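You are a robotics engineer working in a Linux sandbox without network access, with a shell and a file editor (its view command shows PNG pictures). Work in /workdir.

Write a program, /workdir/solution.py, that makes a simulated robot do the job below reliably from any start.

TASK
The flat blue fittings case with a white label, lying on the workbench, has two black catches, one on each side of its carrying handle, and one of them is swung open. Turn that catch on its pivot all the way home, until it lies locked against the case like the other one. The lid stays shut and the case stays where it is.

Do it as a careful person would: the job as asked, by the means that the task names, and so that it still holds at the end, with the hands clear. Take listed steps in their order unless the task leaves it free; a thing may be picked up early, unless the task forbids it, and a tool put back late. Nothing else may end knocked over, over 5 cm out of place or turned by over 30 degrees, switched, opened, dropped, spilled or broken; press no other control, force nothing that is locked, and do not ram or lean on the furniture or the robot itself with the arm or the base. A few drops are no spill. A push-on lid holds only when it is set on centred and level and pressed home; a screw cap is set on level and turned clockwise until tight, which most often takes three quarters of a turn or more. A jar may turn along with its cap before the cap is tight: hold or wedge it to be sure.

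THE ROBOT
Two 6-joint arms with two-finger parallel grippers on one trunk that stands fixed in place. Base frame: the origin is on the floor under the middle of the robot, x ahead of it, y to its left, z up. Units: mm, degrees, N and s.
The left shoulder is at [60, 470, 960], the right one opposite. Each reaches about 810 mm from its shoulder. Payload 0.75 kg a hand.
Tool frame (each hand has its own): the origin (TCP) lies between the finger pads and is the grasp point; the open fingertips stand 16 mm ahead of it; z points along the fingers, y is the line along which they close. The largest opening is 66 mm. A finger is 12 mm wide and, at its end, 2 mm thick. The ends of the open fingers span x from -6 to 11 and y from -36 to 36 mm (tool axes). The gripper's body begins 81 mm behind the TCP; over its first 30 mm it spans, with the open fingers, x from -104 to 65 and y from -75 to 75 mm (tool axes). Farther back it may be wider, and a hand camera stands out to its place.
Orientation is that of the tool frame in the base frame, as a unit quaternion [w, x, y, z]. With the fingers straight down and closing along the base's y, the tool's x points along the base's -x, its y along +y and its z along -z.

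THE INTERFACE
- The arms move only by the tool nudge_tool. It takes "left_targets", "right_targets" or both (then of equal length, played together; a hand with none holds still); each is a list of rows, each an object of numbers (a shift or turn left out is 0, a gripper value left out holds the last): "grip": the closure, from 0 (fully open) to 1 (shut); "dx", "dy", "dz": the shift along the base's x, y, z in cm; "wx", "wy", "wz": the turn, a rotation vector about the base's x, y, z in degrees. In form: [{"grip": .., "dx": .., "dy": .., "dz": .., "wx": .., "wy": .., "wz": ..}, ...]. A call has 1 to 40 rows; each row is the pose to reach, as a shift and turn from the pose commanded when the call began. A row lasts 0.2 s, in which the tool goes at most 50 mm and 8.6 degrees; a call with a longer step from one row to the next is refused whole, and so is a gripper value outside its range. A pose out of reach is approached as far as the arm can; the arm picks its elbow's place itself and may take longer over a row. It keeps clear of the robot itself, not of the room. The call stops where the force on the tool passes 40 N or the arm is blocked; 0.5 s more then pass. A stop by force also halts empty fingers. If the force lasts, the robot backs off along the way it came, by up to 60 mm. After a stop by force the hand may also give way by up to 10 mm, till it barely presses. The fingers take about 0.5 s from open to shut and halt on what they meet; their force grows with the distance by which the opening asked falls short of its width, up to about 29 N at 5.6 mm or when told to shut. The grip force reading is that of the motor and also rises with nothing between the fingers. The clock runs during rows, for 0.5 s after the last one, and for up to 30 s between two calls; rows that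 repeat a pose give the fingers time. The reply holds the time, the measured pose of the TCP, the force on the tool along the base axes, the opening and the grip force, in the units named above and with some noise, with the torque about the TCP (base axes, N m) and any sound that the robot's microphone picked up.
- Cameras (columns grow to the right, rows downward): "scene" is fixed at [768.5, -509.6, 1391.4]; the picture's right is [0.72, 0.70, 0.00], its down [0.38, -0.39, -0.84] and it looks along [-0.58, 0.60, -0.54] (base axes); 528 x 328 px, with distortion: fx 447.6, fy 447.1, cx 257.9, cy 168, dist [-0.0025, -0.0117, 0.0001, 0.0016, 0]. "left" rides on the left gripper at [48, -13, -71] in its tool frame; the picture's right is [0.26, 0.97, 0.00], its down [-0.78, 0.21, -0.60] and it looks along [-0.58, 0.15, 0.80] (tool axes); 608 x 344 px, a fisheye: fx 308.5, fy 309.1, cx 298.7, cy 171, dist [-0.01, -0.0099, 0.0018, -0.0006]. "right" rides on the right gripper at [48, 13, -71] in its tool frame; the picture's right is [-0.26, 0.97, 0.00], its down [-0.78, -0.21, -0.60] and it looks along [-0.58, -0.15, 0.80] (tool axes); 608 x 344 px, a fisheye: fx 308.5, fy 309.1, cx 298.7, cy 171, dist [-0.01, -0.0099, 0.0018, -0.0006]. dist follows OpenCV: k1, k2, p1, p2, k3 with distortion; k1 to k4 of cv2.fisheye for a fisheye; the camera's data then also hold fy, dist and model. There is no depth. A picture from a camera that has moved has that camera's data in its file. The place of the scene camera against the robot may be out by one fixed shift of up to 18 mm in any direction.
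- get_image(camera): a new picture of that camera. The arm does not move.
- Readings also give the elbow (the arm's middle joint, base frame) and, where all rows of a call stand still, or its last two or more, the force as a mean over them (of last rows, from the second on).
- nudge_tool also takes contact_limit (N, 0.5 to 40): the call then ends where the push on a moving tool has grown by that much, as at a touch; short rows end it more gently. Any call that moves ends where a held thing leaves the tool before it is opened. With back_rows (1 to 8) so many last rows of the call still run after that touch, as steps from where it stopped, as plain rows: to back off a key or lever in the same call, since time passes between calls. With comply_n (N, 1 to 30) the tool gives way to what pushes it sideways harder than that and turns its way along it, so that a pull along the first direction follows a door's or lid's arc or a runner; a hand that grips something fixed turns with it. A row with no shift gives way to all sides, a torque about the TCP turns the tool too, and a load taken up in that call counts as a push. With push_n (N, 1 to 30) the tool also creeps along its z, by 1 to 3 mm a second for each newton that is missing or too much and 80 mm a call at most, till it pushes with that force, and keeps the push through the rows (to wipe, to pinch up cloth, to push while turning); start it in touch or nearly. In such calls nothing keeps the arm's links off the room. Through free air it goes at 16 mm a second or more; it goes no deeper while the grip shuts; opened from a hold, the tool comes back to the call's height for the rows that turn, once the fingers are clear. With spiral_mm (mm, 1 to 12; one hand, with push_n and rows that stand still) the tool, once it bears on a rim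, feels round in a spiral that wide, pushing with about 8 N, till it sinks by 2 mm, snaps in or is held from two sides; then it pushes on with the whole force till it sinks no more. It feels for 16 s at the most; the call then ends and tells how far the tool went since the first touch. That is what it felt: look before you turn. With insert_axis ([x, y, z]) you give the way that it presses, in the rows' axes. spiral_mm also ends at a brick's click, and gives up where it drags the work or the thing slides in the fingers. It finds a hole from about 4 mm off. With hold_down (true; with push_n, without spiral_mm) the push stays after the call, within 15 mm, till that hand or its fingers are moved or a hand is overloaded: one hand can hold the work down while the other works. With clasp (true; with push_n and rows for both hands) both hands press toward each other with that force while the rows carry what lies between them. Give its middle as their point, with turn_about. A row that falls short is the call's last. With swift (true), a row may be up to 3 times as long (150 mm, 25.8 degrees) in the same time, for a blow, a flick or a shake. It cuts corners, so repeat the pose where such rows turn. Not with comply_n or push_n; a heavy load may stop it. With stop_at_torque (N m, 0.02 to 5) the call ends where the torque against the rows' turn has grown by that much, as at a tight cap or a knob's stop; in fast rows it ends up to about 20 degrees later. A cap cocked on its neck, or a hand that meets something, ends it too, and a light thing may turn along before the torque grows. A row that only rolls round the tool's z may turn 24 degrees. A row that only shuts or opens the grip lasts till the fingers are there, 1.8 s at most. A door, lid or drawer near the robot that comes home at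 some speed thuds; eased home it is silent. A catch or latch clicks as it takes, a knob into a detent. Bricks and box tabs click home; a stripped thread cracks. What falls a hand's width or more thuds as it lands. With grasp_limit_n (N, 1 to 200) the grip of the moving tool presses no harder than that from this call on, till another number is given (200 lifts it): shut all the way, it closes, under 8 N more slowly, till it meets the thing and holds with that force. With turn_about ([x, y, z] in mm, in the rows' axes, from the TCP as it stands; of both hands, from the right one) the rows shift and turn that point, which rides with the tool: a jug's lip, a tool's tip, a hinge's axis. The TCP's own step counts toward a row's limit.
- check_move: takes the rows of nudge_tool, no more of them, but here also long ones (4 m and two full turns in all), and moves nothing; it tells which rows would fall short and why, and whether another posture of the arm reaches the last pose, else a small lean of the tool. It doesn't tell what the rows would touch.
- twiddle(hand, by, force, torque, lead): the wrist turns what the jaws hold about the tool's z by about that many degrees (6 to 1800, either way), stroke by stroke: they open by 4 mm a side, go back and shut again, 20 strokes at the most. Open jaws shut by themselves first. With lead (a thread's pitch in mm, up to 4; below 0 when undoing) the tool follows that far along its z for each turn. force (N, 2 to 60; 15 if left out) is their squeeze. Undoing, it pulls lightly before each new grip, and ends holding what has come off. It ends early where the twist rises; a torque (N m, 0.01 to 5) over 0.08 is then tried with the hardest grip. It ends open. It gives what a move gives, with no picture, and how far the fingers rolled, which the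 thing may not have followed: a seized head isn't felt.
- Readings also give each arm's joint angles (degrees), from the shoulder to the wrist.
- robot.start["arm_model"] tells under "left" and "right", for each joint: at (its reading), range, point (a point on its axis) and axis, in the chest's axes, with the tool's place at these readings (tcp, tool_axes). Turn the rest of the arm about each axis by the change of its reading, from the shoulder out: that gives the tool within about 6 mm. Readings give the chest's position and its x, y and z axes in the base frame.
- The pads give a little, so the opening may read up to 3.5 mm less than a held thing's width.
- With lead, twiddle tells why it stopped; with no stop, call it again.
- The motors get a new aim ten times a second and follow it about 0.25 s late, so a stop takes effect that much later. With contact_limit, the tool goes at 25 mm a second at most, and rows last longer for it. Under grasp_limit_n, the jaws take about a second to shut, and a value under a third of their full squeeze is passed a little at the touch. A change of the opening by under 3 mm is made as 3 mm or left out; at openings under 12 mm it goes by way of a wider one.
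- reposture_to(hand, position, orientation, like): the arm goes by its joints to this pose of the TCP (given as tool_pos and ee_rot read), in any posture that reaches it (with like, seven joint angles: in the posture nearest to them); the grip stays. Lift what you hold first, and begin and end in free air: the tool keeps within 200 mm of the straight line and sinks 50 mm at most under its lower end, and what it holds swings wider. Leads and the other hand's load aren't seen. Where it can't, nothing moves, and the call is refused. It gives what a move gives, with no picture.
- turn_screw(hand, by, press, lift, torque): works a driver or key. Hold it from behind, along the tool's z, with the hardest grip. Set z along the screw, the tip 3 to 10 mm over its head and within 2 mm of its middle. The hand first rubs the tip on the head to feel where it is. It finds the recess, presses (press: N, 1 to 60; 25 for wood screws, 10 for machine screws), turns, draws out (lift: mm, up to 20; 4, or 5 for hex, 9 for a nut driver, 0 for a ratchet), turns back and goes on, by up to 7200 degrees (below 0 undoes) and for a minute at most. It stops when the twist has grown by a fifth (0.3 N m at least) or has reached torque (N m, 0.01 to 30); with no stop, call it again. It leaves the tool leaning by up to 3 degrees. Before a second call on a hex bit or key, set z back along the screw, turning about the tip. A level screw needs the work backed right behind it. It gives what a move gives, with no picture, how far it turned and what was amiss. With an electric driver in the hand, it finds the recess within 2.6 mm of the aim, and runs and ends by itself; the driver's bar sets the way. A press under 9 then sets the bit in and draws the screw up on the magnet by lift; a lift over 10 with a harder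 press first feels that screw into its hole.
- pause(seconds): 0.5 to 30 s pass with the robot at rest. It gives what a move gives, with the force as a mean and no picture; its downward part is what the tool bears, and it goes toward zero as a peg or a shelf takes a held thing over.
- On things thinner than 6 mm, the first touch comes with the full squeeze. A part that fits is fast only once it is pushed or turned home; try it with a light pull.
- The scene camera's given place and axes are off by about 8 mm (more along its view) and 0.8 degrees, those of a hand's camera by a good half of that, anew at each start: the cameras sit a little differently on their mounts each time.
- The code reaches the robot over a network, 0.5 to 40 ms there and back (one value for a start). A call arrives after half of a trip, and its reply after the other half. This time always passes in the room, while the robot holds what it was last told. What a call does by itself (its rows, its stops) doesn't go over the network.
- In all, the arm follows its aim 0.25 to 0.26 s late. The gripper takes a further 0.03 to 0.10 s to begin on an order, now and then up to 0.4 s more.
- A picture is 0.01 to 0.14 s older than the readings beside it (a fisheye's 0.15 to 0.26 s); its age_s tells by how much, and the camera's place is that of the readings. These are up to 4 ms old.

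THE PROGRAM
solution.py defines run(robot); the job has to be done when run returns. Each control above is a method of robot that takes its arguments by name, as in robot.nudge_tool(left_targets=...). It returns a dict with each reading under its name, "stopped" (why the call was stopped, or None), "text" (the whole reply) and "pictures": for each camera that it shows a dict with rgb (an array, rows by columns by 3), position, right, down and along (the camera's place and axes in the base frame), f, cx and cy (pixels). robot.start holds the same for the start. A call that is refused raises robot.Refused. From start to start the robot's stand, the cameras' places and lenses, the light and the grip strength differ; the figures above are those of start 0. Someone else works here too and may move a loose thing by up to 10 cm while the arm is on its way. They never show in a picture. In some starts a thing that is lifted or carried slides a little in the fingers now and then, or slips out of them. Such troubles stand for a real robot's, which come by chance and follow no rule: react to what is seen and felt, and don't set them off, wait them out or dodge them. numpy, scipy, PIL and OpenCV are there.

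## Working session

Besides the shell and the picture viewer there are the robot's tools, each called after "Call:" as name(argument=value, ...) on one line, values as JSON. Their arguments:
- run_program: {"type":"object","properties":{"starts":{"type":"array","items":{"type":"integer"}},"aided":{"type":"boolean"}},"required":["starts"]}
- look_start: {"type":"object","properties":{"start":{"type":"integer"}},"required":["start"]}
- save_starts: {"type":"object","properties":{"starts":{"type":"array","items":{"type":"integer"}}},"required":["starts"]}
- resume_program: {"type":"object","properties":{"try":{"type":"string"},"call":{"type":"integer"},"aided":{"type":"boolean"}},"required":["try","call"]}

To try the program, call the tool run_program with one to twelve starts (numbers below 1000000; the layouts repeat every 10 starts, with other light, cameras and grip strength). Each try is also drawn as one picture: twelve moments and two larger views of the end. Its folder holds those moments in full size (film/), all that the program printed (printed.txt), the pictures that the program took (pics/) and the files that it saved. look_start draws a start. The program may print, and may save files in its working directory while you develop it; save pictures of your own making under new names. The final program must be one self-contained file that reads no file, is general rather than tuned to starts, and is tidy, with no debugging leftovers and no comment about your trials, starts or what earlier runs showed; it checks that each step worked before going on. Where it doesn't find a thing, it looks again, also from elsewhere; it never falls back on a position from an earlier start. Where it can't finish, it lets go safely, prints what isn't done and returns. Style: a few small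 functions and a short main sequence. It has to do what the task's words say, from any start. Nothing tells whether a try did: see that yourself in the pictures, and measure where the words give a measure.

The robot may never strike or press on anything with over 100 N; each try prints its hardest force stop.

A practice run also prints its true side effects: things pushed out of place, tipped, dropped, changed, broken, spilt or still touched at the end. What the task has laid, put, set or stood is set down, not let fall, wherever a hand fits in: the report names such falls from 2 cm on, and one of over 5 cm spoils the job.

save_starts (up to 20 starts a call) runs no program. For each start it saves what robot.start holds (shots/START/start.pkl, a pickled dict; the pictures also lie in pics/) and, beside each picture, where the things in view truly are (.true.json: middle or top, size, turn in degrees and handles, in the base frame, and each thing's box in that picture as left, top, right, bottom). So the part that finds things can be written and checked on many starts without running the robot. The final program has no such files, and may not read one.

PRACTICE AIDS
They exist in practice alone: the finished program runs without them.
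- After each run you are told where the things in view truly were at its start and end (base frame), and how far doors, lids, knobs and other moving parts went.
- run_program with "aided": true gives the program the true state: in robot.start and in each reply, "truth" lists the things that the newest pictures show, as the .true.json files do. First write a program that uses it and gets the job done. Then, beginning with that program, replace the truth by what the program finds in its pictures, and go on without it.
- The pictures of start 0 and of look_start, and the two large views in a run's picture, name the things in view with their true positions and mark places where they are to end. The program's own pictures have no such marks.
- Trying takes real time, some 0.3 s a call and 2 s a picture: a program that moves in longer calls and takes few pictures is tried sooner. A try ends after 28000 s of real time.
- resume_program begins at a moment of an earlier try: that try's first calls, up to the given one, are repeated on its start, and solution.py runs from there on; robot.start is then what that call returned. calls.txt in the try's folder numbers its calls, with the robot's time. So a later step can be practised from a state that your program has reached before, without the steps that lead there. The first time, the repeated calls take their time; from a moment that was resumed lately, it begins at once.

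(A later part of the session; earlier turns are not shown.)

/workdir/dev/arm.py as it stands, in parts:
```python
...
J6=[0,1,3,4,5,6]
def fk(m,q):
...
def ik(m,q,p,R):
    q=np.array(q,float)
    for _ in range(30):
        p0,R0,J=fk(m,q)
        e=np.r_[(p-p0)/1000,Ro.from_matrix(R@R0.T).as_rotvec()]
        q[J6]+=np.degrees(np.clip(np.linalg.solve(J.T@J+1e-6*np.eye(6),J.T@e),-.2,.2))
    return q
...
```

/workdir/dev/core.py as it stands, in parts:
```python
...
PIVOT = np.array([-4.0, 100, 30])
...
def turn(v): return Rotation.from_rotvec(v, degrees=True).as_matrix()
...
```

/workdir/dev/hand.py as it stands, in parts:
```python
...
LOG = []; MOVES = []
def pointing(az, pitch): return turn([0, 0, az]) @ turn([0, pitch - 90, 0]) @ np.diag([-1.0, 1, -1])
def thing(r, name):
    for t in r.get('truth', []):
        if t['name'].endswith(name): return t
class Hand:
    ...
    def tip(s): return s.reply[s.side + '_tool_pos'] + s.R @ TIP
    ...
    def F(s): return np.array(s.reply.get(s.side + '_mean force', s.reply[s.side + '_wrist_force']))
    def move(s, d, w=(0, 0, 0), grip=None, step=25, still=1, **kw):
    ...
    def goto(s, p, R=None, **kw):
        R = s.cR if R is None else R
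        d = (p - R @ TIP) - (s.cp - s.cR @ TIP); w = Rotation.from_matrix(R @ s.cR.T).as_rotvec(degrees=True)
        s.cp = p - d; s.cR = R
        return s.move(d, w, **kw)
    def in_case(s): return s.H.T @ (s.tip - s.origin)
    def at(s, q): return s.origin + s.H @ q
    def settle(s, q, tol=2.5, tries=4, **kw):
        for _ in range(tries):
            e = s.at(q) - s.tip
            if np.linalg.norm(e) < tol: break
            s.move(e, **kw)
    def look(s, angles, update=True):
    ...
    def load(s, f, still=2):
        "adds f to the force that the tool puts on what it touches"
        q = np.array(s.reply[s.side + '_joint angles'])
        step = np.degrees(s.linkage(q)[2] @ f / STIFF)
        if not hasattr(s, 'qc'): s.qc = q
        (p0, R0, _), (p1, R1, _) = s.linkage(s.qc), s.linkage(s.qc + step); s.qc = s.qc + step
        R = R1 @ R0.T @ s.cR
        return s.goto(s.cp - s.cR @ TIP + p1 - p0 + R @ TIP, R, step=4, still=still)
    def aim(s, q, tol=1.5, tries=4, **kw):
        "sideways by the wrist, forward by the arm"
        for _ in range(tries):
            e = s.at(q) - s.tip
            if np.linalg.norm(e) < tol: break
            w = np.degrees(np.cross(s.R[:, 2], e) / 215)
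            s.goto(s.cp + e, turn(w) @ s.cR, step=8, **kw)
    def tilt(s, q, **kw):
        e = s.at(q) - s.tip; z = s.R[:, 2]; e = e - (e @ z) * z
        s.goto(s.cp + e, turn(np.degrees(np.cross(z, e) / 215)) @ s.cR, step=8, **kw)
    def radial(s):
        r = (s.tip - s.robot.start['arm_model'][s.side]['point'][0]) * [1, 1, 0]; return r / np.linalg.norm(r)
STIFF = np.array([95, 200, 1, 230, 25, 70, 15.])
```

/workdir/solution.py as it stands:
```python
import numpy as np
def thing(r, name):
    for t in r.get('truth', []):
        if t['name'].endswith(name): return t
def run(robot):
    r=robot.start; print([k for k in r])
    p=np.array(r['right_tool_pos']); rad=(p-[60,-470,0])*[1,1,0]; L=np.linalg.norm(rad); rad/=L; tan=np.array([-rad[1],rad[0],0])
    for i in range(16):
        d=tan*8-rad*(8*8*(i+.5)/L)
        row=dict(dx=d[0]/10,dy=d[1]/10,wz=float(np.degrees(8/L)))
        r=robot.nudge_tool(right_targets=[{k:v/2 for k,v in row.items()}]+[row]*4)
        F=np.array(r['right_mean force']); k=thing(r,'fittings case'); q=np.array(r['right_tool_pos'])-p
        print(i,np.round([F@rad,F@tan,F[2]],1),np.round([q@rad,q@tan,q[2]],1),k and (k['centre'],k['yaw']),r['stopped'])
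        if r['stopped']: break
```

View /workdir/dev/a.png

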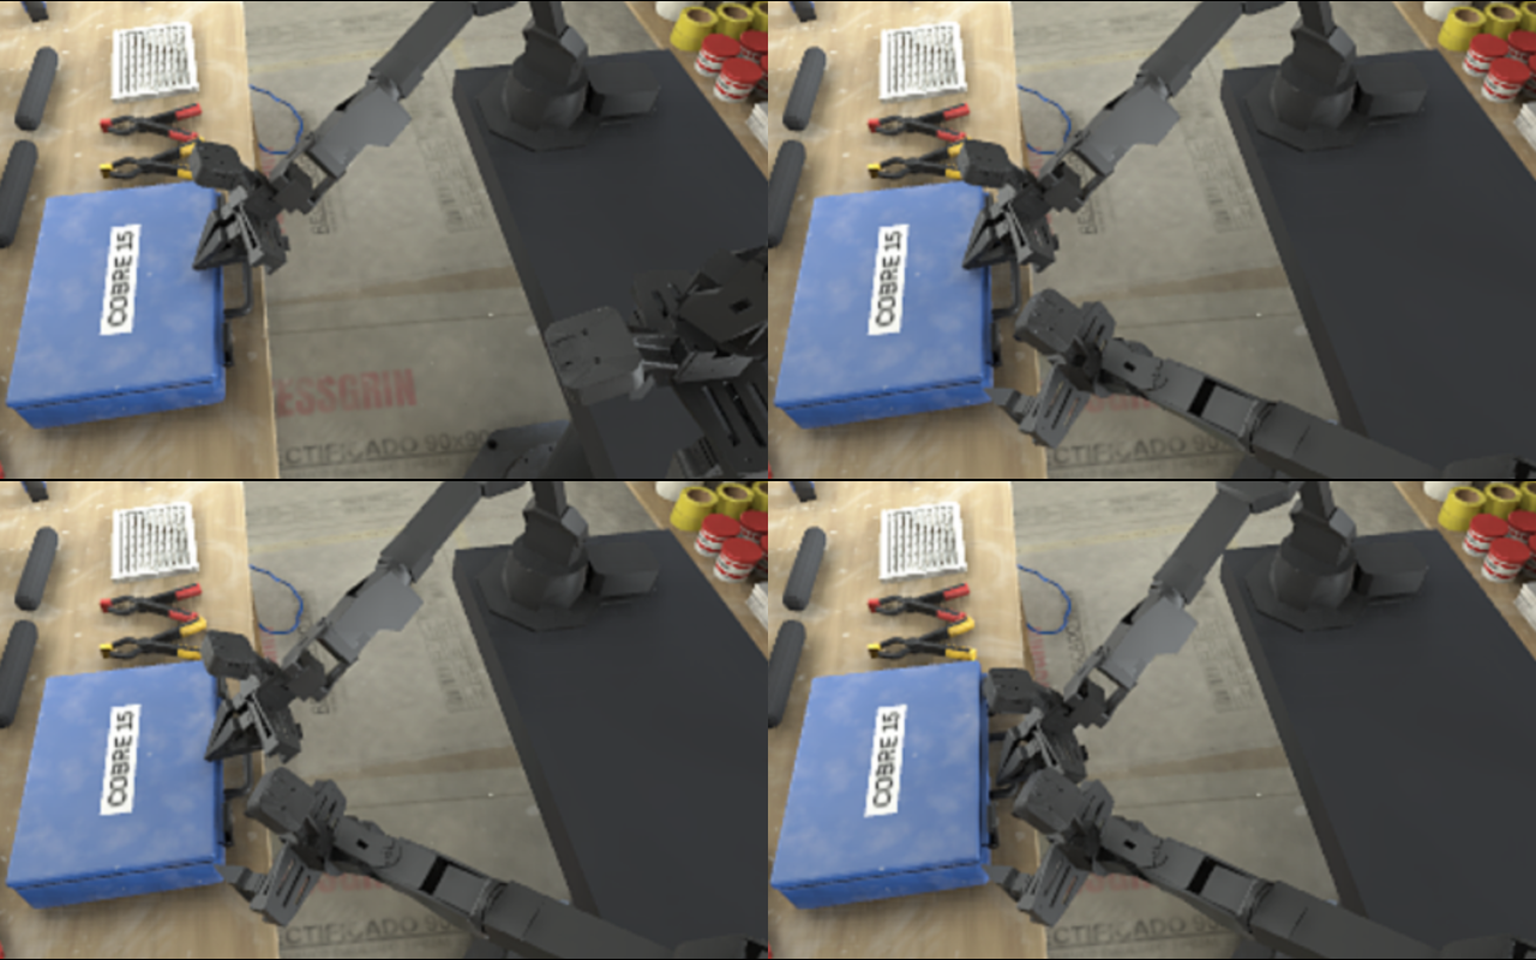

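```bash
cd /workdir; tail -24 runs/011_start4/printed.txt | cut -c1-230; echo; tail -22 runs/009_start4/printed.txt | cut -c1-200; cat runs/013_start4/calls.txt | cut -c1-100 | sed -n 1,24p; python3 -c "
import json
t=json.load(open('shots/4/pics/000_right.true.json'))
t=t if isinstance(t,list) else t.get('things',t)
for x in t:
    if 'case' in x['name']: print(x)
"
```

```text
time: 59.0
left_tool_pos: [238.1, 191.8, 1096.5]
left_ee_rot: [-0.003, 0.0, 1.0, 0.005]
left_wrist_force: [3.1, -4.0, 2.6]
left_mean force: [2.29, -3.42, 1.47]
left_ft_torque: [0.07, 0.07, 0.01]
left_width: 66.0
left_grasp_force: 0.0
left_joint angles: [57.4, -4.7, 0.0, 88.6, 0.0, 96.9, 57.4]
left_elbow: [79.1, 441.0, 1264.0]
right_tool_pos: [579.5, -55.2, 906.4]
right_ee_rot: [0.51, -0.445, 0.734, 0.055]
right_wrist_force: [3.4, -0.5, 17.1]
right_mean force: [3.68, -0.07, 18.9]
right_ft_torque: [-0.05, -0.28, 0.22]
right_width: 21.4
right_grasp_force: 7.8
right_joint angles: [39.1, 38.5, 0.0, 83.0, -153.7, 3.4, 129.4]
right_elbow: [241.1, -323.1, 1157.9]
right joints allow a turn about the tool's z of: [60.0, -320.0]
chest position: [-0.1, 0.2, 960.0]
chest axes: [[1.0, 0.0, 0.0003], [0.0, 1.0, -0.0002], [-0.0003, 0.0002, 1.0]]
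heard: click
  LOOK right 29 232 tip in case [-28.3  99.4  63. ] diff to expected [-23.1   0.6  22.4] origin [ 582.7 -150.   836.1] rot [ -8.3 -29.6 -19.7]

l 46.0 rel [-40.3 100.9  75.3] lag [ -2.    1.9 -36.1] F 8 rtz [ 0.6  1.  -8.4] other [2.4, 0.3, 20.6] | 5.5 ([684.0, -153.0], -89.0)  {}
l 47.0 rel [-39.1  99.2  81.3] lag [ -2.    1.1 -32.8] F 7 rtz [-0.5  1.1 -7.1] other [1.1, 1.8, 21.4] | 5.5 ([684.0, -153.0], -89.0)  {}
  LOOK left 330 439 tip in case [-34.4 105.5  79.9] diff to expected [ 4.7  6.3 -1.3] origin [ 611.9 -135.9  856.8] rot [-3.3  3.8  3.9]
l 48.0 rel [-29.8  99.6  94.7] lag [-3.8  0.6 -5.2] F 18 rtz [-17.2   1.2   4.3] other [2.5, 0.3, 19.7] | 5.5 ([684.0, -153.0], -89.0)  {}
l 49.1 rel [-26.   99.1  73.5] lag [-1.8 -0.2  1.3] F 6 rtz [ 2.3 -1.   5. ] other [1.7, 1.5, 20.8] | 5.5 ([684.0, -153.0], -89.0)  {}
l 50.1 rel [-27.  100.9  67.2] lag [-0.8  0.7  1.6] F 5 rtz [ 3.1 -0.5  4.2] other [2.2, 1.9, 21.1] | 5.5 ([684.0, -153.0], -89.0)  {}
l 51.0 rel [-22.5 102.8  60.7] lag [-3.5  3.4 -4.7] F 19 rtz [-18.2   0.9   4.4] other [0.0, 1.5, 20.9] | 5.5 ([684.0, -153.0], -89.0)  {}
l 52.0 rel [-20.8  97.9  66.3] lag [-4.2  1.2 -5.4] F 20 rtz [-19.1   1.8   6. ] other [1.8, 1.9, 21.2] | 5.5 ([684.0, -153.0], -89.0)  {}
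l 52.9 rel [-20.5  98.2  66.1] lag [-4.6 -0.6 -6.3] F 9 rtz [-8.8  0.5  3.2] other [1.7, 1.2, 20.5] | 5.4 ([684.0, -153.0], -89.0)  {}
l 54.0 rel [-19.8  98.6  65.6] lag [-11.5  -8.1  -4.1] F 9 rtz [-6.  -4.3  5. ] other [2.5, 2.0, 20.9] | 5.0 ([684.0, -153.0], -89.0)  {}
l 55.1 rel [-19.4  98.6  64.4] lag [-12.9  -8.1  -7.5] F 20 rtz [-18.   -2.2   7.2] other [2.5, 1.8, 19.6] | 4.9 ([684.0, -153.0], -89.0)  {}
l 56.7 rel [-17.9  98.7  64.9] lag [-28.6 -25.7 -12.4] F 25 rtz [-22.2 -10.1   5.3] other [4.5, 2.5, 20.2] | 4.3 ([684.0, -153.0], -90.0)  {}
l 57.8 rel [-17.6  98.7  64.8] lag [-24.3 -20.9 -11.4] F 27 rtz [-25.3  -7.    5. ] other [4.8, 2.8, 19.3] | 4.4 ([685.0, -154.0], -90.0)  {}
l 59.2 rel [ 16.5 131.5  65.9] lag [-2.6  1.1 -7. ] F 9 rtz [-8.4  1.4  3.7] other [4.2, -2.1, 18.1] | 5.5 ([688.0, -168.0], -96.0)  {}
l 60.5 rel [ 20.7 135.7  65.7] lag [-10.7  -8.3  -7.6] F 16 rtz [-15.4  -1.1   4.7] other [5.3, -0.7, 19.3] | 5.5 ([688.0, -168.0], -96.0)  {}
l 61.8 rel [ 43.9 161.3  66.5] lag [-2.7  2.1 -7.7] F 13 rtz [-11.9   3.1   5.2] other [8.2, 0.3, 22.0] | 5.5 ([687.0, -172.0], -98.0)  {}
l 63.2 rel [ 57.6 176.9  67.8] lag [-3.1  1.6 -8.2] F 13 rtz [-12.7   1.9   3.3] other [9.0, 0.5, 21.4] | 5.5 ([687.0, -172.0], -98.0)  {}
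l 64.5 rel [ 69.1 191.   68.7] lag [-4.   0.5 -7.3] F 13 rtz [-11.7   1.8   4.2] other [9.0, 0.3, 21.6] | 5.5 ([687.0, -172.0], -98.0)  {}
l 65.8 rel [ 80.1 204.8  69.3] lag [-4.1  0.4 -7.9] F 18 rtz [-17.3   2.    3. ] other [7.7, 0.7, 20.8] | 5.5 ([687.0, -171.0], -98.0)  {}
l 67.2 rel [ 93.7 221.4  71.8] lag [-2.9 -0.2 -4.6] F 20 rtz [-19.6   2.3   5.4] other [7.3, 0.1, 20.9] | 5.5 ([687.0, -171.0], -98.0)  {}
l 68.5 rel [106.8 239.9  73. ] lag [-2.6 -0.1 -5.1] F 4 rtz [-0.9 -0.   3.9] other [8.2, 0.3, 20.8] | 5.5 ([687.0, -171.0], -98.0)  {}
  LOOK left 76 162 tip in case [150.7 240.   72.4] diff to expected [43.8  0.1 -0.5] origin [ 570.  -139.9  857.3] rot [-8.5 -1.9  4.3]
1 1.6 s nudge_tool
2 4.1 s nudge_tool
3 4.1 s get_image
4 6.6 s nudge_tool
5 6.7 s get_image
6 9.0 s nudge_tool
7 10.2 s nudge_tool
8 11.1 s nudge_tool
9 11.1 s get_image
10 12.3 s nudge_tool
11 13.5 s nudge_tool
12 14.6 s nudge_tool
13 16.0 s nudge_tool
14 17.1 s nudge_tool
15 18.0 s nudge_tool
16 18.1 s get_image
17 19.8 s nudge_tool
18 21.5 s nudge_tool
19 22.4 s nudge_tool
20 23.4 s nudge_tool
21 24.3 s nudge_tool
22 25.2 s nudge_tool
23 26.2 s nudge_tool
24 27.9 s nudge_tool
{'name': 'copper fittings case left catch', 'centre': [571.0, -50.0, 890.0], 'handles': [[555.0, -50.0, 895.0]], 'moves': 'turns', 'axis': [0.0, -1.0, 0.0], 'pivot': [596.0, -50.0, 890.0], 'now': 70.0, 'shut_open': [0.0, 70.0]}
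{'name': 'copper fittings case right catch', 'centre': [588.0, -250.0, 913.0], 'handles': [[587.0, -250.0, 930.0]], 'moves': 'turns', 'axis': [0.0, -1.0, 0.0], 'pivot': [596.0, -250.0, 890.0], 'now': 0.0, 'shut_open': [0.0, 70.0], 'box': [311, 232, 345, 268]}
{'name': 'copper fittings case lid', 'centre': [708.0, -150.0, 923.0], 'handles': [[594.0, -150.0, 920.0]], 'moves': 'turns', 'axis': [0.0, 1.0, 0.0], 'pivot': [823.0, -150.0, 916.0], 'now': -0.0, 'shut_open': [0.0, 110.0], 'box': [288, 224, 496, 344]}
{'name': 'fittings case', 'centre': [687.0, -150.0, 887.0], 'size': [300.0, 265.0, 55.0], 'yaw': -90.0, 'tilt': 0, 'foot_top_z': [860.0, 915.0], 'handles': [[565.0, -150.0, 888.0]], 'box': [289, 193, 457, 268]}
```

```bash
cd /workdir; grep -v '^\(left\|right\|chest\|time\)' runs/011_start4/printed.txt | tail -24 | cut -c1-200; cat dev/arm.py | head -50
```

```text
r 21.5 rel [-31.5  87.5 100.1] lag [-15.7  -3.9 -13.1] F 2 rtz [-2.3 -0.9 -0.6] q5 3.8 w 66.0 0.0 | 5.5 ([689.0, -150.0], -90.0)  {}
  LOOK right 209 280 tip in case [-32.   86.5  98.9] diff to expected [-0.5 -1.  -1.2] origin [ 601.1 -141.3  858.7] rot [-0.4 -0.4  2.4]
r 22.7 rel [-20.5  94.5  96.9] lag [-14.4  -7.1   8.7] F 15 rtz [-12.2   0.1   7.9] q5 3.8 w 36.0 0.0 | 5.5 ([689.0, -150.0], -90.0)  {}
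  LOOK right 232 296 tip in case [-20.5  95.4  97.6] diff to expected [0.  0.9 0.8] origin [ 601.4 -142.1  858. ] rot [-0.7 -0.6  2.5]
r 23.9 rel [ -4.6 109.8  76.1] lag [-18.4  -3.4   8.6] F 16 rtz [-12.1   1.4  10. ] q5 3.3 w 36.0 0.0 | 5.4 ([689.0, -150.0], -90.0)  {}
r 24.9 rel [ -3.3 110.3  75.8] lag [-21.2   0.8   8.2] F 16 rtz [-11.6   2.4  10.1] q5 2.6 w 36.3 1.1 | 5.4 ([689.0, -150.0], -90.0)  {}
  LOOK right 229 313 tip in case [ -2.6 113.6  75.4] diff to expected [ 0.7  3.3 -0.4] origin [ 594.6 -145.7  858.4] rot [-0.5 -0.3 -0.6]
r 26.1 rel [ -0.8 112.6  75.4] lag [-20.6   5.1  12.2] F 12 rtz [-8.3  5.2  6.5] q5 2.0 w 36.3 0.7 | 5.3 ([691.0, -151.0], -91.0)  {}
r 27.3 rel [  1.5 108.8  74.4] lag [-18.4   5.9  15.2] F 4 rtz [1.1 3.3 0.5] q5 2.0 w 36.3 1.0 | 5.5 ([694.0, -155.0], -91.0)  {}
r 28.4 rel [  0.8 106.2  70. ] lag [-17.5   5.2  14.8] F 8 rtz [ 7.3 -1.9 -0.5] q5 2.6 w 36.6 1.3 | 5.4 ([694.0, -155.0], -91.0)  {}
r 29.5 rel [  0.7 105.4  69.2] lag [-16.5   4.5  18.1] F 9 rtz [ 7.7 -1.8  4. ] q5 3.5 w 37.0 2.2 | 5.4 ([694.0, -155.0], -91.0)  {}
r 30.7 rel [  0.7 104.9  68.9] lag [-15.4   3.6  21.8] F 10 rtz [ 7.6 -2.   6.4] q5 4.2 w 37.0 1.8 | 5.4 ([694.0, -155.0], -91.0)  {}
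r 31.8 rel [  0.9 104.7  69. ] lag [-14.2   2.6  25.8] F 10 rtz [ 6.2 -1.2  7.8] q5 5.0 w 37.0 2.0 | 5.4 ([694.0, -155.0], -91.0)  {}
  LOOK right 150 211 tip in case [ -7.9 106.8  71.9] diff to expected [-8.8  2.1  3. ] origin [ 603.  -148.   855.5] rot [-0.6 -0.7 -0.8]
r 33.9 rel [  0.8 104.2  68.1] lag [-11.5   5.4  43.2] F 14 rtz [ 5.1 -0.4 13.4] q5 5.2 w 37.0 2.3 | 5.5 ([694.0, -155.0], -91.0)  {}
r 35.8 rel [  0.5 103.8  67.6] lag [-7.6  8.  61.3] F 15 rtz [ 5.2 -1.6 14.1] q5 5.2 w 37.3 3.2 | 5.5 ([694.0, -155.0], -91.0)  {}
r 37.7 rel [  0.8 103.1  67.1] lag [-4.8 12.9 78.6] F 23 rtz [ 1.4  0.5 22.7] q5 5.0 w 37.6 4.5 | 5.5 ([694.0, -155.0], -91.0)  {}
r 39.1 rel [  0.7 102.9  66.9] lag [-1.1 12.5 84.9] F 26 rtz [11.3 -2.2 23.4] q5 4.8 w 38.0 5.5 | 5.5 ([694.0, -155.0], -91.0)  {}
r 45.2 rel [  0.6 102.3  67.3] lag [-1.2 11.8 85.3] F 26 rtz [ 9.  -4.3 24. ] q5 4.8 w 36.0 10.7 | 5.0 ([694.0, -155.0], -90.0)  {}
r 51.4 rel [ -0.9 102.7  67.9] lag [-2.7 12.2 85.9] F 25 rtz [ 1.7 -1.1 24.5] q5 4.3 w 32.7 11.5 | 5.0 ([694.0, -155.0], -90.0)  {}
r 57.5 rel [ -1.8 103.6  68.9] lag [-3.6 13.1 86.9] F 26 rtz [ 2.9 -4.6 25.4] q5 4.3 w 29.0 14.3 | 4.4 ([694.0, -155.0], -90.0)  {}
r 59.0 rel [-5.3 98.8 40.6] lag [-7.1  8.3 58.7] F 17 rtz [ 2.3 -2.5 17.1] q5 3.4 w 21.4 7.8 | 70.0 ([716.0, -170.0], -94.0)  {'heard': 'click'}
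heard: click
  LOOK right 29 232 tip in case [-28.3  99.4  63. ] diff to expected [-23.1   0.6  22.4] origin [ 582.7 -150.   836.1] rot [ -8.3 -29.6 -19.7]
import pickle, numpy as np
from scipy.spatial.transform import Rotation as Ro
J6=[0,1,3,4,5,6]
def fk(m,q):
    "q in degrees (7); returns tcp, R, jacobian (6x6, m and rad)"
    R=np.eye(3); t=np.zeros(3); ax=[];pt=[]
    for i in J6:
        a=R@np.array(m['axis'][i]); p=R@np.array(m['point'][i])+t
        ax.append(a);pt.append(p)
        Q=Ro.from_rotvec(a/np.linalg.norm(a)*(q[i]-m['at'][i]),degrees=True).as_matrix()
        R=Q@R; t=Q@(t-p)+p
    tcp=R@np.array(m['tcp'])+t; T=R@np.array(m['tool_axes']).T
    J=np.array([np.r_[np.cross(a,tcp-p)/1000,a] for a,p in zip(ax,pt)]).T
    return tcp+[0,0,960],T,J
def ik(m,q,p,R):
    q=np.array(q,float)
    for _ in range(30):
        p0,R0,J=fk(m,q)
        e=np.r_[(p-p0)/1000,Ro.from_matrix(R@R0.T).as_rotvec()]
        q[J6]+=np.degrees(np.clip(np.linalg.solve(J.T@J+1e-6*np.eye(6),J.T@e),-.2,.2))
    return q
if __name__=='__main__':
    import sys
    np.set_printoptions(precision=2,suppress=True,linewidth=200)
    M=pickle.load(open(sys.argv[1]+'/moves.pkl','rb')); am=pickle.load(open('shots/%s/start.pkl'%sys.argv[1].split('start')[1],'rb'))['arm_model']
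    for r in M:
        s=r['side']; m=am[s]; q=np.array(r[s+'_joint angles'])
        p,R,J=fk(m,q)
        pm=np.array(r[s+'_tool_pos']); Rm=Ro.from_quat(np.roll(r[s+'_ee_rot'],-1)).as_matrix()
        qm=ik(m,q,pm,Rm); qc=ik(m,q,r['cp'],r['cR'])
        tau=-J.T@np.r_[r[s+'_wrist_force'],r[s+'_ft_torque']]
        print(s[0],r['time'],'fkerr',(p-pm).round(1),'q',qm[J6],'dq',(qc-qm)[J6],'tau',tau)
```

```bash
cd /workdir; cat > dev/ex10.py <<'EOF'
def brief(s, r):
    k = thing(r, 'fittings case'); c = thing(r, 'left catch')
    print(s.side[0], r['time'], np.round(s.in_case(), 1) if hasattr(s,'origin') else '', 'lag', np.round([(s.tip-s.cp) @ s.radial(), np.cross(s.radial(), s.tip-s.cp)[2], (s.tip-s.cp)[2]]), 'rtz', np.round([s.F @ s.radial(), np.cross(s.radial(), s.F)[2], s.F[2]], 1), c and c['now'], k and (k['centre'][:2], k['yaw']), r['stopped'] or '', r.get('heard',''))
def swing(a, d, **kw):
    base = np.array(a.robot.start['arm_model'][a.side]['point'][0]) * [1, 1, 0]
    Q = turn([0, 0, np.degrees(d / np.linalg.norm((a.tip - base)[:2]))])
    return a.goto(base + Q @ (a.cp - base), Q @ a.cR, **kw)
def run(robot):
    np.set_printoptions(suppress=True)
    Hand.note = lambda s, r: None
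    a=Hand(robot,'right'); l=Hand(robot,'left')
    l.move([-30,80,30])
    a.origin=np.array(thing(robot.start,'left catch')['pivot'])-PIVOT; a.H=np.eye(3)
    for pitch, grip in ((36,1),(36,0),(60,1)):
        print('pitch', pitch, 'grip', grip)
        Hand.note = lambda s, r: None
        a.goto(a.at([45,-10,150]),pointing(12,pitch),grip=grip); a.goto(a.at([45,-10,100])); a.settle([45,-10,88],tries=2)
        for i in range(12):
            z=a.tip[2]; r=a.move([0,0,-5])
            if z-a.tip[2]<1.5 and a.F[2]>7: break
        Hand.note = brief
        for i in range(3): a.load(np.array([0,0,-5]))
        for d in (-8,-8,-25,30): swing(a,d,still=2,step=45)
        Hand.note = lambda s, r: None
        a.goto(a.tip+[0,0,40],a.R)
EOF
cat dev/core.py dev/hand.py dev/ex10.py > solution.py
```

```text
(no output)
```

Call:
run_program(starts=[5], aided=true)

```text
start 5: the program ran to its end; ended at 55 s after 43 calls; force stops 1, the hardest at 40 N; side effects: none; picture: runs/015_start5/film.png
truly, at the start (base frame, mm): copper fittings case left catch middle [521.0, -50.0, 890.0], turned to 70.0 degrees (shut 0.0, open 70.0); copper fittings case right catch middle [538.0, -250.0, 913.0], turned to 0.0 degrees (shut 0.0, open 70.0); copper fittings case lid middle [658.0, -150.0, 923.0], turned to -0.0 degrees (shut 0.0, open 110.0); fittings case middle [637.0, -150.0, 887.0], turned -90.0 degrees; aluminium foot block middle [600.0, 180.0, 870.0], turned -87.0 degrees; aluminium foot block middle [600.0, 300.0, 870.0], turned -89.0 degrees; second clamp jaw middle [641.0, -387.0, 871.0], turned to -0.0 degrees (shut 0.0, open 36.0)
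truly, at the end (base frame, mm): copper fittings case left catch middle [519.0, -51.0, 890.0], turned to 70.0 degrees (shut 0.0, open 70.0); copper fittings case lid middle [655.0, -151.0, 923.0], turned to -0.0 degrees (shut 0.0, open 110.0); copper fittings case right catch middle [535.0, -251.0, 913.0], turned to 0.0 degrees (shut 0.0, open 70.0); fittings case middle [635.0, -151.0, 887.0], turned -90.0 degrees; second clamp jaw middle [641.0, -387.0, 871.0], turned to -0.0 degrees (shut 0.0, open 36.0); spring clamp middle [649.0, -416.0, 870.0], turned 2.0 degrees; spring clamp middle [823.0, -20.0, 870.0], turned -85.0 degrees; third clamp jaw middle [653.0, -480.0, 871.0], turned to -0.0 degrees (shut 0.0, open 36.0); first clamp jaw middle [852.0, -11.0, 871.0], turned to -0.0 degrees (shut 0.0, open 36.0); foam backer rod offcut middle [845.0, -370.0, 878.0]; spring clamp middle [657.0, -509.0, 870.0], turned -6.0 degrees; vacuum pump switch middle [950.0, -145.0, 954.0], turned to -0.0 degrees (shut 0.0, open 44.0); aluminium foot block middle [600.0, 180.0, 870.0], turned -87.0 degrees; aluminium foot block middle [600.0, 300.0, 870.0], turned -89.0 degrees
truly, parts that move: copper fittings case left catch turns from 0 (shut) to 70 (open) degrees: 70 at the start, 70 to 70 on the way, 70 at the end; copper fittings case right catch turns from 0 (shut) to 70 (open) degrees: 0 at the start, 0 to 0 on the way, 0 at the end; copper fittings case lid turns from 0 (shut) to 110 (open) degrees: -0 at the start, -0 to -0 on the way, -0 at the end; second clamp jaw turns from 0 (shut) to 36 (open) degrees: -0 at the start, -0 to -0 on the way, -0 at the end; first clamp jaw turns from 0 (shut) to 36 (open) degrees: -0 at the start, -0 to -0 on the way, -0 at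 the end; vacuum pump switch turns from 0 (shut) to 44 (open) degrees: -0 at the start, -0 to -0 on the way, -0 at the end; pump valve turns from 0 (shut) to 90 (open) degrees: 0 at the start, 0 to 0 on the way, 0 at the end; third clamp jaw turns from 0 (shut) to 36 (open) degrees: -0 at the start, -0 to -0 on the way, -0 at the end
pitch 36 grip 1
r 11.4 [45.7 -8.7 78.9] lag [ 4.  2. 24.] rtz [-3.3  0.4 11.6] 70.0 ([637.0, -150.0], -90.0)  
r 13.1 [45.9 -9.1 78.7] lag [ 8.  2. 38.] rtz [ 3.8  1.3 17.8] 70.0 ([637.0, -150.0], -90.0)  
r 14.8 [45.  -9.1 78.6] lag [11.  3. 51.] rtz [ 3.6  1.5 22.7] 70.0 ([637.0, -150.0], -90.0)  
r 15.9 [ 48.2 -15.2  78.7] lag [11.  4. 52.] rtz [ 0.1  0.9 22.1] 70.0 ([637.0, -150.0], -90.0)  
r 17.1 [ 53.  -24.   78.5] lag [11.  2. 51.] rtz [ 4.4  2.7 23.2] 70.0 ([637.0, -150.0], -90.0)  
r 18.2 [ 64.  -45.6  78.5] lag [11.  3. 51.] rtz [ 7.2  2.1 24.4] 70.0 ([637.0, -150.0], -90.0)  
r 19.3 [ 50.9 -20.7  78.4] lag [11.  1. 51.] rtz [ 5.1  0.2 23.2] 70.0 ([637.0, -150.0], -90.0)  
pitch 36 grip 0
r 28.6 [45.4 -8.9 78.8] lag [ 5.  0. 24.] rtz [ 8.8  2.1 12.8] 70.0 ([637.0, -150.0], -90.0)  
r 30.4 [43.9 -9.4 78.8] lag [ 8.  1. 37.] rtz [ 5.6 -0.3 18. ] 70.0 ([637.0, -150.0], -90.0)  
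r 32.1 [42.8 -9.2 78.6] lag [13.  2. 50.] rtz [14.   1.9 23.4] 70.0 ([637.0, -150.0], -90.0)  
r 33.2 [ 45.3 -14.1  78.6] lag [12.  5. 51.] rtz [ 9.3  1.9 22.7] 70.0 ([637.0, -150.0], -90.0)  
r 34.3 [ 49.6 -22.5  78.6] lag [12.  4. 50.] rtz [ 4.9  1.3 22.2] 70.0 ([637.0, -150.0], -90.0)  
r 35.5 [ 60.7 -44.5  78.4] lag [12.  4. 50.] rtz [11.1  3.1 23.4] 70.0 ([637.0, -150.0], -90.0)  
r 36.6 [ 48.7 -22.   78.7] lag [11. -1. 51.] rtz [ 7.2  1.4 22.6] 70.0 ([637.0, -150.0], -90.0)  
pitch 60 grip 1
r 46.5 [ 45.5 -10.   77.6] lag [ 5.  2. 21.] rtz [19.9  2.1 17.2] 70.0 ([638.0, -150.0], -90.0)  
r 48.2 [ 44.7 -10.8  77.7] lag [10.  4. 33.] rtz [16.5  2.5 19. ] 70.0 ([637.0, -150.0], -90.0)  
r 49.8 [ 42.  -10.9  78. ] lag [0. 0. 0.] rtz [28.8  3.8 28.2] 70.0 ([635.0, -153.0], -90.0) stopped in row 6 (right hand): the force on the tool passed its limit at 40 N (the readings are from after the stop); the commanded pose is now the measured one 
r 50.9 [ 45.3 -17.   78. ] lag [-0.  1. -0.] rtz [-4.6  0.3 -0.8] 70.0 ([635.0, -153.0], -90.0)  
r 52.0 [ 50.1 -25.2  78.4] lag [-0. -0.  0.] rtz [1.  0.5 1.7] 70.0 ([635.0, -153.0], -90.0)  
r 53.2 [ 61.4 -47.2  78.3] lag [-0. -0.  0.] rtz [-0.3  0.7  0.1] 70.0 ([635.0, -153.0], -90.0)  
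r 54.3 [ 51.8 -27.1  78.3] lag [ 1. -8.  0.] rtz [ 8.4 -2.6  2.5] 70.0 ([635.0, -151.0], -90.0)
```

```bash
cd /workdir; python3 - <<'EOF'
s=open('dev/ex10.py').read()
i=s.index("    for pitch, grip")
s=s[:i]+'''    for pitch, roll in ((45,0),(52,0),(60,0),(75,0),(60,-60),(60,-110)):
        print('pitch', pitch, 'roll', roll)
        Hand.note = lambda s, r: None
        a.goto(a.at([45,-80,130]),pointing(0,pitch)@turn([0,0,roll]),grip=1); a.goto(a.at([45,-80,100])); a.settle([45,-80,86],tries=2)
        for i in range(12):
            z=a.tip[2]; r=a.move([0,0,-5])
            if z-a.tip[2]<1.5 and a.F[2]>7: break
        a.load(np.array([0,0,-4]))
        Hand.note = brief
        a.load(np.array([0,0,-4]))
        for d in (-20,20): swing(a,d,still=2,step=45)
        Hand.note = lambda s, r: None
        a.goto(a.tip+[0,0,40],a.R)
'''
open('dev/ex10.py','w').write(s)
EOF
cat dev/core.py dev/hand.py dev/ex10.py > solution.py
```

```text
(no output)
```

Call:
run_program(starts=[5], aided=true)

```text
start 5: the program ran to its end; ended at 86 s after 72 calls; force stops 0; side effects: none; picture: runs/016_start5/film.png
truly, at the start (base frame, mm): copper fittings case left catch middle [521.0, -50.0, 890.0], turned to 70.0 degrees (shut 0.0, open 70.0); copper fittings case right catch middle [538.0, -250.0, 913.0], turned to 0.0 degrees (shut 0.0, open 70.0); copper fittings case lid middle [658.0, -150.0, 923.0], turned to -0.0 degrees (shut 0.0, open 110.0); fittings case middle [637.0, -150.0, 887.0], turned -90.0 degrees; aluminium foot block middle [600.0, 180.0, 870.0], turned -87.0 degrees; aluminium foot block middle [600.0, 300.0, 870.0], turned -89.0 degrees; second clamp jaw middle [641.0, -387.0, 871.0], turned to -0.0 degrees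 (shut 0.0, open 36.0)
truly, at the end (base frame, mm): copper fittings case left catch middle [510.0, -65.0, 890.0], turned to 70.0 degrees (shut 0.0, open 70.0); copper fittings case right catch middle [523.0, -265.0, 913.0], turned to 0.0 degrees (shut 0.0, open 70.0); copper fittings case lid middle [645.0, -167.0, 923.0], turned to -0.0 degrees (shut 0.0, open 110.0); fittings case middle [624.0, -166.0, 887.0], turned -91.0 degrees; second clamp jaw middle [641.0, -387.0, 871.0], turned to -0.0 degrees (shut 0.0, open 36.0); spring clamp middle [649.0, -416.0, 870.0], turned 2.0 degrees; foam backer rod offcut middle [845.0, -370.0, 878.0]; spring clamp middle [823.0, -20.0, 870.0], turned -85.0 degrees; first clamp jaw middle [852.0, -11.0, 871.0], turned to -0.0 degrees (shut 0.0, open 36.0); vacuum pump switch middle [950.0, -145.0, 954.0], turned to -0.0 degrees (shut 0.0, open 44.0); aluminium foot block middle [600.0, 180.0, 870.0], turned -87.0 degrees; pump valve middle [986.0, -400.0, 910.0], turned to 0.0 degrees (shut 0.0, open 90.0); aluminium foot block middle [600.0, 300.0, 870.0], turned -89.0 degrees
truly, parts that move: copper fittings case left catch turns from 0 (shut) to 70 (open) degrees: 70 at the start, 70 to 70 on the way, 70 at the end; copper fittings case right catch turns from 0 (shut) to 70 (open) degrees: 0 at the start, 0 to 0 on the way, 0 at the end; copper fittings case lid turns from 0 (shut) to 110 (open) degrees: -0 at the start, -0 to -0 on the way, -0 at the end; second clamp jaw turns from 0 (shut) to 36 (open) degrees: -0 at the start, -0 to -0 on the way, -0 at the end; first clamp jaw turns from 0 (shut) to 36 (open) degrees: -0 at the start, -0 to -0 on the way, -0 at the end; vacuum pump switch turns from 0 (shut)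 to 44 (open) degrees: -0 at the start, -0 to -0 on the way, -0 at the end; pump valve turns from 0 (shut) to 90 (open) degrees: 0 at the start, 0 to 0 on the way, 0 at the end
pitch 45 roll 0
r 12.6 [ 46.3 -79.8  78.5] lag [ 7.  1. 33.] rtz [ 2.2 -0.  17.7] 70.0 ([638.0, -150.0], -90.0)  
r 13.7 [ 51.2 -91.   78.4] lag [ 7.  8. 33.] rtz [ 0.7  4.4 18.6] 70.0 ([638.0, -150.0], -90.0)  
r 14.8 [ 51.  -90.7  78.6] lag [  7. -11.  33.] rtz [ 0.6 -5.7 16.5] 70.0 ([638.0, -150.0], -90.0)  
pitch 52 roll 0
r 25.2 [ 46.9 -79.6  78.3] lag [ 8. -0. 32.] rtz [ 9.1  0.7 19.4] 70.0 ([637.0, -150.0], -90.0)  
r 26.3 [ 47.1 -80.   78.2] lag [ 8. 19. 32.] rtz [11.7 10.1 20.8] 70.0 ([637.0, -150.0], -90.0)  
r 27.4 [ 47.  -79.8  78.3] lag [ 8. -1. 32.] rtz [ 8.   0.8 18.4] 70.0 ([637.0, -150.0], -90.0)  
pitch 60 roll 0
r 37.7 [ 45.9 -79.8  77.1] lag [ 8.  2. 30.] rtz [ 6.8  0.9 16.4] 70.0 ([636.0, -151.0], -90.0)  
r 38.8 [ 46.1 -81.2  77. ] lag [ 8. 20. 30.] rtz [12.4  9.7 20.5] 70.0 ([636.0, -152.0], -90.0)  
r 40.0 [ 46.  -80.8  77.3] lag [ 8.  1. 30.] rtz [12.   2.  20.5] 70.0 ([636.0, -152.0], -90.0)  
pitch 75 roll 0
r 53.2 [ 47.5 -79.6  74.4] lag [ 6.  2. 22.] rtz [12.5  1.1 16. ] 70.0 ([634.0, -153.0], -90.0)  
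r 54.3 [ 47.6 -80.3  74. ] lag [ 6. 21. 21.] rtz [10.2  8.5 17.3] 70.0 ([634.0, -153.0], -90.0)  
r 55.5 [ 47.3 -80.1  74.3] lag [ 5.  1. 22.] rtz [12.5  1.  16.3] 70.0 ([634.0, -153.0], -90.0)  
pitch 60 roll -60
r 68.1 [ 43.  -80.7  74.9] lag [ 7.  1. 19.] rtz [20.4  1.6 14. ] 70.0 ([631.0, -156.0], -91.0)  
r 69.2 [ 44.5 -88.9  74.9] lag [ 6. 13. 19.] rtz [15.4  7.  15.6] 70.0 ([630.0, -162.0], -89.0)  
r 70.3 [ 44.3 -88.6  75. ] lag [ 5. -7. 19.] rtz [ 5.  -2.7 10.5] 70.0 ([630.0, -163.0], -89.0)  
pitch 60 roll -110
r 82.7 [ 45.6 -80.1  73.4] lag [ 9.  0. 29.] rtz [22.1  1.7 20.7] 70.0 ([628.0, -163.0], -90.0)  
r 83.8 [ 45.6 -81.2  73.1] lag [ 9. 19. 29.] rtz [12.3  8.7 19.8] 70.0 ([628.0, -164.0], -90.0)  
r 84.9 [ 45.1 -81.   73.3] lag [ 8. -0. 29.] rtz [ 1.  -0.8 14. ] 70.0 ([628.0, -164.0], -90.0)
```

```bash
cd /workdir; ls runs/*/moves.pkl; cat > dev/st.py <<'EOF'
import sys; sys.path.insert(0,'dev')
from arm import *
np.set_printoptions(precision=2,suppress=True,linewidth=200)
for run in sys.argv[1:]:
    M=pickle.load(open(run+'/moves.pkl','rb')); am=pickle.load(open('shots/%s/start.pkl'%run.split('start')[1],'rb'))['arm_model']
    for side in ('left','right'):
        D=[];T=[]
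        for r in M:
            s=r.get('side')
            if s!=side or r['stopped']: continue
            m=am[s]; q=np.array(r[s+'_joint angles']); p,R,J=fk(m,q)
            if abs(q[5])<10: continue
            pm=np.array(r[s+'_tool_pos']); Rm=Ro.from_quat(np.roll(r[s+'_ee_rot'],-1)).as_matrix()
            qm=ik(m,q,pm,Rm); qc=ik(m,q,r['cp'],r['cR'])
            D.append(np.radians(qc-qm)[J6]); T.append(-J.T@np.r_[r[s+'_wrist_force'],r[s+'_ft_torque']])
        if len(D)<5: continue
        D=np.array(D);T=np.array(T)
        print(run,side,len(D),'k',np.array([np.polyfit(D[:,i],T[:,i],1)[0] for i in range(6)]),'range deg',np.degrees(np.ptp(D,axis=0)),'corr',np.array([np.corrcoef(D[:,i],T[:,i])[0,1] for i in range(6)]))
EOF
python3 dev/st.py runs/009_start4 runs/011_start4 runs/012_start4 runs/013_start4
```

```text
runs/008_start4/moves.pkl
runs/009_start4/moves.pkl
runs/010_start4/moves.pkl
runs/011_start4/moves.pkl
runs/012_start4/moves.pkl
runs/013_start4/moves.pkl
runs/009_start4 left 38 k [144.   184.91 100.74  -0.67  24.73   0.21] range deg [3.09 3.14 2.08 4.22 1.22 4.26] corr [ 0.88  0.97  0.5  -0.09  0.18  0.06]
runs/009_start4 right 14 k [284.83  76.91 300.4   21.02  65.4   -2.32] range deg [ 0.33 10.38  3.28  1.38  5.49  0.6 ] corr [ 0.74  0.81  0.82  0.73  0.65 -0.21]
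runs/011_start4 right 12 k [-292.13  155.37  142.62  -14.86  151.58   -1.13] range deg [0.62 2.62 1.97 1.79 0.85 1.96] corr [-0.71  0.96  0.77 -0.22  0.45 -0.28]
runs/012_start4 left 16 k [  68.38  201.17  129.07   -2.96 -193.09    3.9 ] range deg [0.95 2.77 2.27 2.15 1.08 2.71] corr [ 0.48  0.94  0.81 -0.3  -0.73  0.68]
runs/012_start4 right 20 k [-226.86  199.82  226.33  -19.8   120.57    1.01] range deg [0.57 5.45 3.17 2.72 2.66 2.57] corr [-0.66  0.87  0.88 -0.52  0.59  0.26]
runs/013_start4 left 15 k [  37.21  181.46  108.29   -4.48 -127.3     4.58] range deg [0.64 2.84 2.58 3.55 1.84 3.77] corr [ 0.13  0.94  0.82 -0.51 -0.76  0.74]
runs/013_start4 right 22 k [-396.5   218.16  305.19   54.99  169.38    1.02] range deg [0.41 6.78 3.53 2.45 2.02 1.37] corr [-0.62  0.98  0.95  0.64  0.88  0.1 ]
```

```bash
cd /workdir; cat > dev/po.py <<'EOF'
import sys; sys.path.insert(0,'dev')
from arm import *
np.set_printoptions(precision=0,suppress=True,linewidth=200)
def turn(v): return Ro.from_rotvec(v,degrees=True).as_matrix()
def pointing(az,pitch,roll=0): return turn([0,0,az])@turn([0,pitch-90,0])@np.diag([-1.,1,-1])@turn([0,0,roll])
st=pickle.load(open('shots/4/start.pkl','rb')); am=st['arm_model']
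print(am['right']['range'])
def path(side,O,poses):
    m=am[side]; q=np.array(st[side+'_joint angles']); p,R,_=fk(m,q)
    for tip,o in poses:
        R1=pointing(*o); p1=np.array(O)+tip-15.5*R1[:,2]; w=Ro.from_matrix(R1@R.T).as_rotvec(); lo=99; Q=[]
        for k in np.linspace(0,1,20): q=ik(m,q,p+k*(p1-p),Ro.from_rotvec(k*w).as_matrix()@R); Q.append(q)
        p,R=p1,R1; Q=np.array(Q); J=fk(m,q)[2]
        r=(p1-m['point'][0])*[1,1,0]; r/=np.linalg.norm(r)
        fr=abs(np.linalg.inv(J.T)[:3].T@r)@[.0,2.03,1.15,0,0,0]
        print(side,tip,o,'q',q[J6],'minq5 %.0f'%abs(Q[:,5]).min(),'maxq4 %.0f q6 %.0f'%(abs(Q[:,4]).max(),abs(Q[:,6]).max()),'rad fric %.1f'%fr)
if __name__=='__main__':
  for O in ([600,-150,860],[550,-200,860]):
    for az,p,ro,y in ((15,36,100,20),(10,36,100,20),(15,40,100,20),(15,36,-100,20),(15,52,0,20),(5,52,0,0),(10,30,100,40)):
        path('right',O,[([-25,100,68],(5,22,0)),([25,y,80],(az,p,ro))][:])
    for o in ((-30,28,0),(-20,20,0),(-25,15,0),(-35,10,0),(-30,40,0)):
        path('left',O,[([-100,150,120],(-20,35,0)),([-18,100,65],o)])
EOF
python3 dev/po.py | grep -v '\[-25, 100\|\[-100, 150'
```

```text
[[-175.0, 175.0], [-104.0, 70.0], [0.0, 0.0], [2.0, 178.0], [-175.0, 175.0], [-105.0, 126.0], [-175.0, 175.0]]
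right [25, 20, 80] (15, 36, 100) q [ 37.  34.  78. -48.  24. 158.] minq5 24 maxq4 86 q6 158 rad fric 13.4
right [25, 20, 80] (10, 36, 100) q [ 38.  35.  76. -52.  29. 166.] minq5 29 maxq4 86 q6 166 rad fric 13.7
right [25, 20, 80] (15, 40, 100) q [ 36.  34.  74. -36.  28. 147.] minq5 28 maxq4 86 q6 147 rad fric 14.1
right [25, 20, 80] (15, 36, -100) q [ 37.  34.  78. -48.  24. -41.] minq5 22 maxq4 89 q6 106 rad fric 13.4
right [25, 20, 80] (15, 52, 0) q [ 35.  39.  59. -17.  47.  28.] minq5 34 maxq4 86 q6 106 rad fric 17.9
right [25, 0, 80] (5, 52, 0) q [ 35.  39.  60. -24.  50.  41.] minq5 38 maxq4 86 q6 106 rad fric 17.6
right [25, 40, 80] (10, 30, 100) q [ 41.  37.  76. -69.  28. 183.] minq5 28 maxq4 86 q6 183 rad fric 13.5
left [-18, 100, 65] (-30, 28, 0) q [ 50.  50.  56. -54.  22.  61.] minq5 22 maxq4 56 q6 69 rad fric 18.7
left [-18, 100, 65] (-20, 20, 0) q [ 54.  53.  55. -81.  32.  93.] minq5 32 maxq4 81 q6 93 rad fric 18.9
left [-18, 100, 65] (-25, 15, 0) q [  52.   51.   62. -104.   27.  113.] minq5 27 maxq4 104 q6 113 rad fric 16.5
left [-18, 100, 65] (-35, 10, 0) q [  49.   50.   69. -143.   23.  148.] minq5 21 maxq4 143 q6 148 rad fric 14.6
left [-18, 100, 65] (-30, 40, 0) q [ 49.  55.  39. -23.  40.  30.] minq5 35 maxq4 53 q6 69 rad fric 29.8
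right [25, 20, 80] (15, 36, 100) q [ 35.  21.  99. -66.  18. 177.] minq5 18 maxq4 96 q6 177 rad fric 11.0
right [25, 20, 80] (10, 36, 100) q [ 37.  22.  97. -67.  24. 182.] minq5 24 maxq4 96 q6 182 rad fric 11.1
right [25, 20, 80] (15, 40, 100) q [ 35.  22.  96. -47.  21. 158.] minq5 21 maxq4 96 q6 158 rad fric 11.3
right [25, 20, 80] (15, 36, -100) q [ 35.  21.  99. -66.  18. -23.] minq5 18 maxq4 103 q6 121 rad fric 11.0
right [25, 20, 80] (15, 52, 0) q [ 33.  25.  84. -19.  36.  30.] minq5 28 maxq4 96 q6 121 rad fric 12.6
right [25, 0, 80] (5, 52, 0) q [ 34.  25.  85. -28.  40.  46.] minq5 33 maxq4 96 q6 121 rad fric 12.5
right [25, 40, 80] (10, 30, 100) q [ 40.  25.  98. -87.  26. 203.] minq5 26 maxq4 96 q6 203 rad fric 10.9
left [-18, 100, 65] (-30, 28, 0) q [ 57.  52.  51. -56.  29.  65.] minq5 29 maxq4 57 q6 72 rad fric 21.1
left [-18, 100, 65] (-20, 20, 0) q [ 61.  57.  47. -76.  39.  88.] minq5 39 maxq4 76 q6 88 rad fric 22.8
left [-18, 100, 65] (-25, 15, 0) q [ 60.  54.  56. -94.  33. 105.] minq5 33 maxq4 94 q6 105 rad fric 18.5
left [-18, 100, 65] (-35, 10, 0) q [  56.   52.   66. -126.   26.  133.] minq5 26 maxq4 126 q6 133 rad fric 15.5
left [-18, 100, 65] (-30, 40, 0) q [ 56.  59.  30. -27.  47.  37.] minq5 42 maxq4 53 q6 72 rad fric 42.5
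```

```bash
cd /workdir; sed -i 's/STIFF = np.array(\[95,/STIFF = np.array([170,/' dev/hand.py; cat > dev/ex11.py <<'EOF'
def brief(s, r):
    k = thing(r, 'fittings case'); c = thing(r, 'left catch'); o = 'right' if s.side == 'left' else 'left'
    print(s.side[0], r['time'], np.round(s.in_case(), 1), 'lag', np.round([(s.tip-s.cp) @ s.radial(), np.cross(s.radial(), s.tip-s.cp)[2], (s.tip-s.cp)[2]]), 'rtz', np.round([s.F @ s.radial(), np.cross(s.radial(), s.F)[2], s.F[2]], 1), 'o', np.round(np.linalg.norm(r[o+'_wrist_force'])), c and c['now'], k and (k['centre'][:2], k['yaw']), r['stopped'] or '', r.get('heard',''))
quiet = lambda s, r: None
def run(robot):
    np.set_printoptions(suppress=True)
    Hand.note = quiet
    a=Hand(robot,'right'); l=Hand(robot,'left')
    l.move([-30,80,30])
    a.origin=np.array(thing(robot.start,'left catch')['pivot'])-PIVOT; a.H=np.eye(3)
    ang={1:70,-1:0}
    P=PIVOT
    a.goto(a.at(P+[-120,-30,90]),pointing(5,30)); a.look(ang)
    a.goto(a.at(P+[-90,-8,25]),pointing(5,25)); a.look(ang)
    a.goto(a.at(P+[-70,-4,8]),grip=1); a.aim(P+[-62,-3,2],tries=2); a.look(ang)
    a.aim(P+[-50,-1,-4],tries=1); a.aim(P+[-39,0,-8],tries=2)
    for q in ([-37,0,6],[-30,0,20],[-21,0,32],[-17,0,37]):
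        a.tilt(P+q)
    ang={1:5,-1:0}
    a.goto(a.at([-60,70,125]),pointing(10,35))
    Hand.note = brief
    a.goto(a.at([20,20,105]),pointing(15,40)@turn([0,0,90])); a.settle([25,20,82],tries=2)
    for i in range(12):
        z=a.tip[2]; r=a.move([0,0,-5])
        if z-a.tip[2]<1.5 and a.F[2]>7: break
    rad=a.radial(); tan=np.cross([0,0,1],rad)
    for i in range(9):
        a.load(np.array([0,0,-min(5,30-a.F[2])])+0.5*rad*(a.F@rad))
        if a.F[2]>27: break
    for i in range(2): a.load(4*tan+0.5*rad*(a.F@rad))
    l.origin,l.H=a.origin,a.H; l.reply=a.reply
    Hand.note = quiet
    R=pointing(-28,25); T=np.array([-20,100,63])
    l.goto(l.at(T-110*R[:,2]+[0,20,0]),R); l.look(ang)
    l.goto(l.at(T-65*R[:,2])); l.look(ang)
    Hand.note = brief
    l.goto(l.at(T-40*R[:,2]),grip=1)
    l.aim(T-20*R[:,2],tries=2); l.look(ang)
    l.aim(T-[3,0,0],tries=2); l.look(ang,False)
    l.move([4,0,0])
    rad=l.radial(); tan=np.cross([0,0,1],rad); p0=l.tip
    for i in range(10):
        r=l.load(3*tan+1.5*rad)
        if 'click' in r['text'] or r['stopped'] or np.linalg.norm(l.tip-p0)>14: break
    l.goto(l.tip-[15,0,0],l.R); l.move(-40*R[:,2]); l.look({1:0,-1:0},False)
    a.goto(a.tip+[0,0,30],a.R)
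    pickle.dump(LOG,open('log.pkl','wb'))
EOF
cat dev/core.py dev/hand.py dev/ex11.py > solution.py
```

```text
(no output)
```

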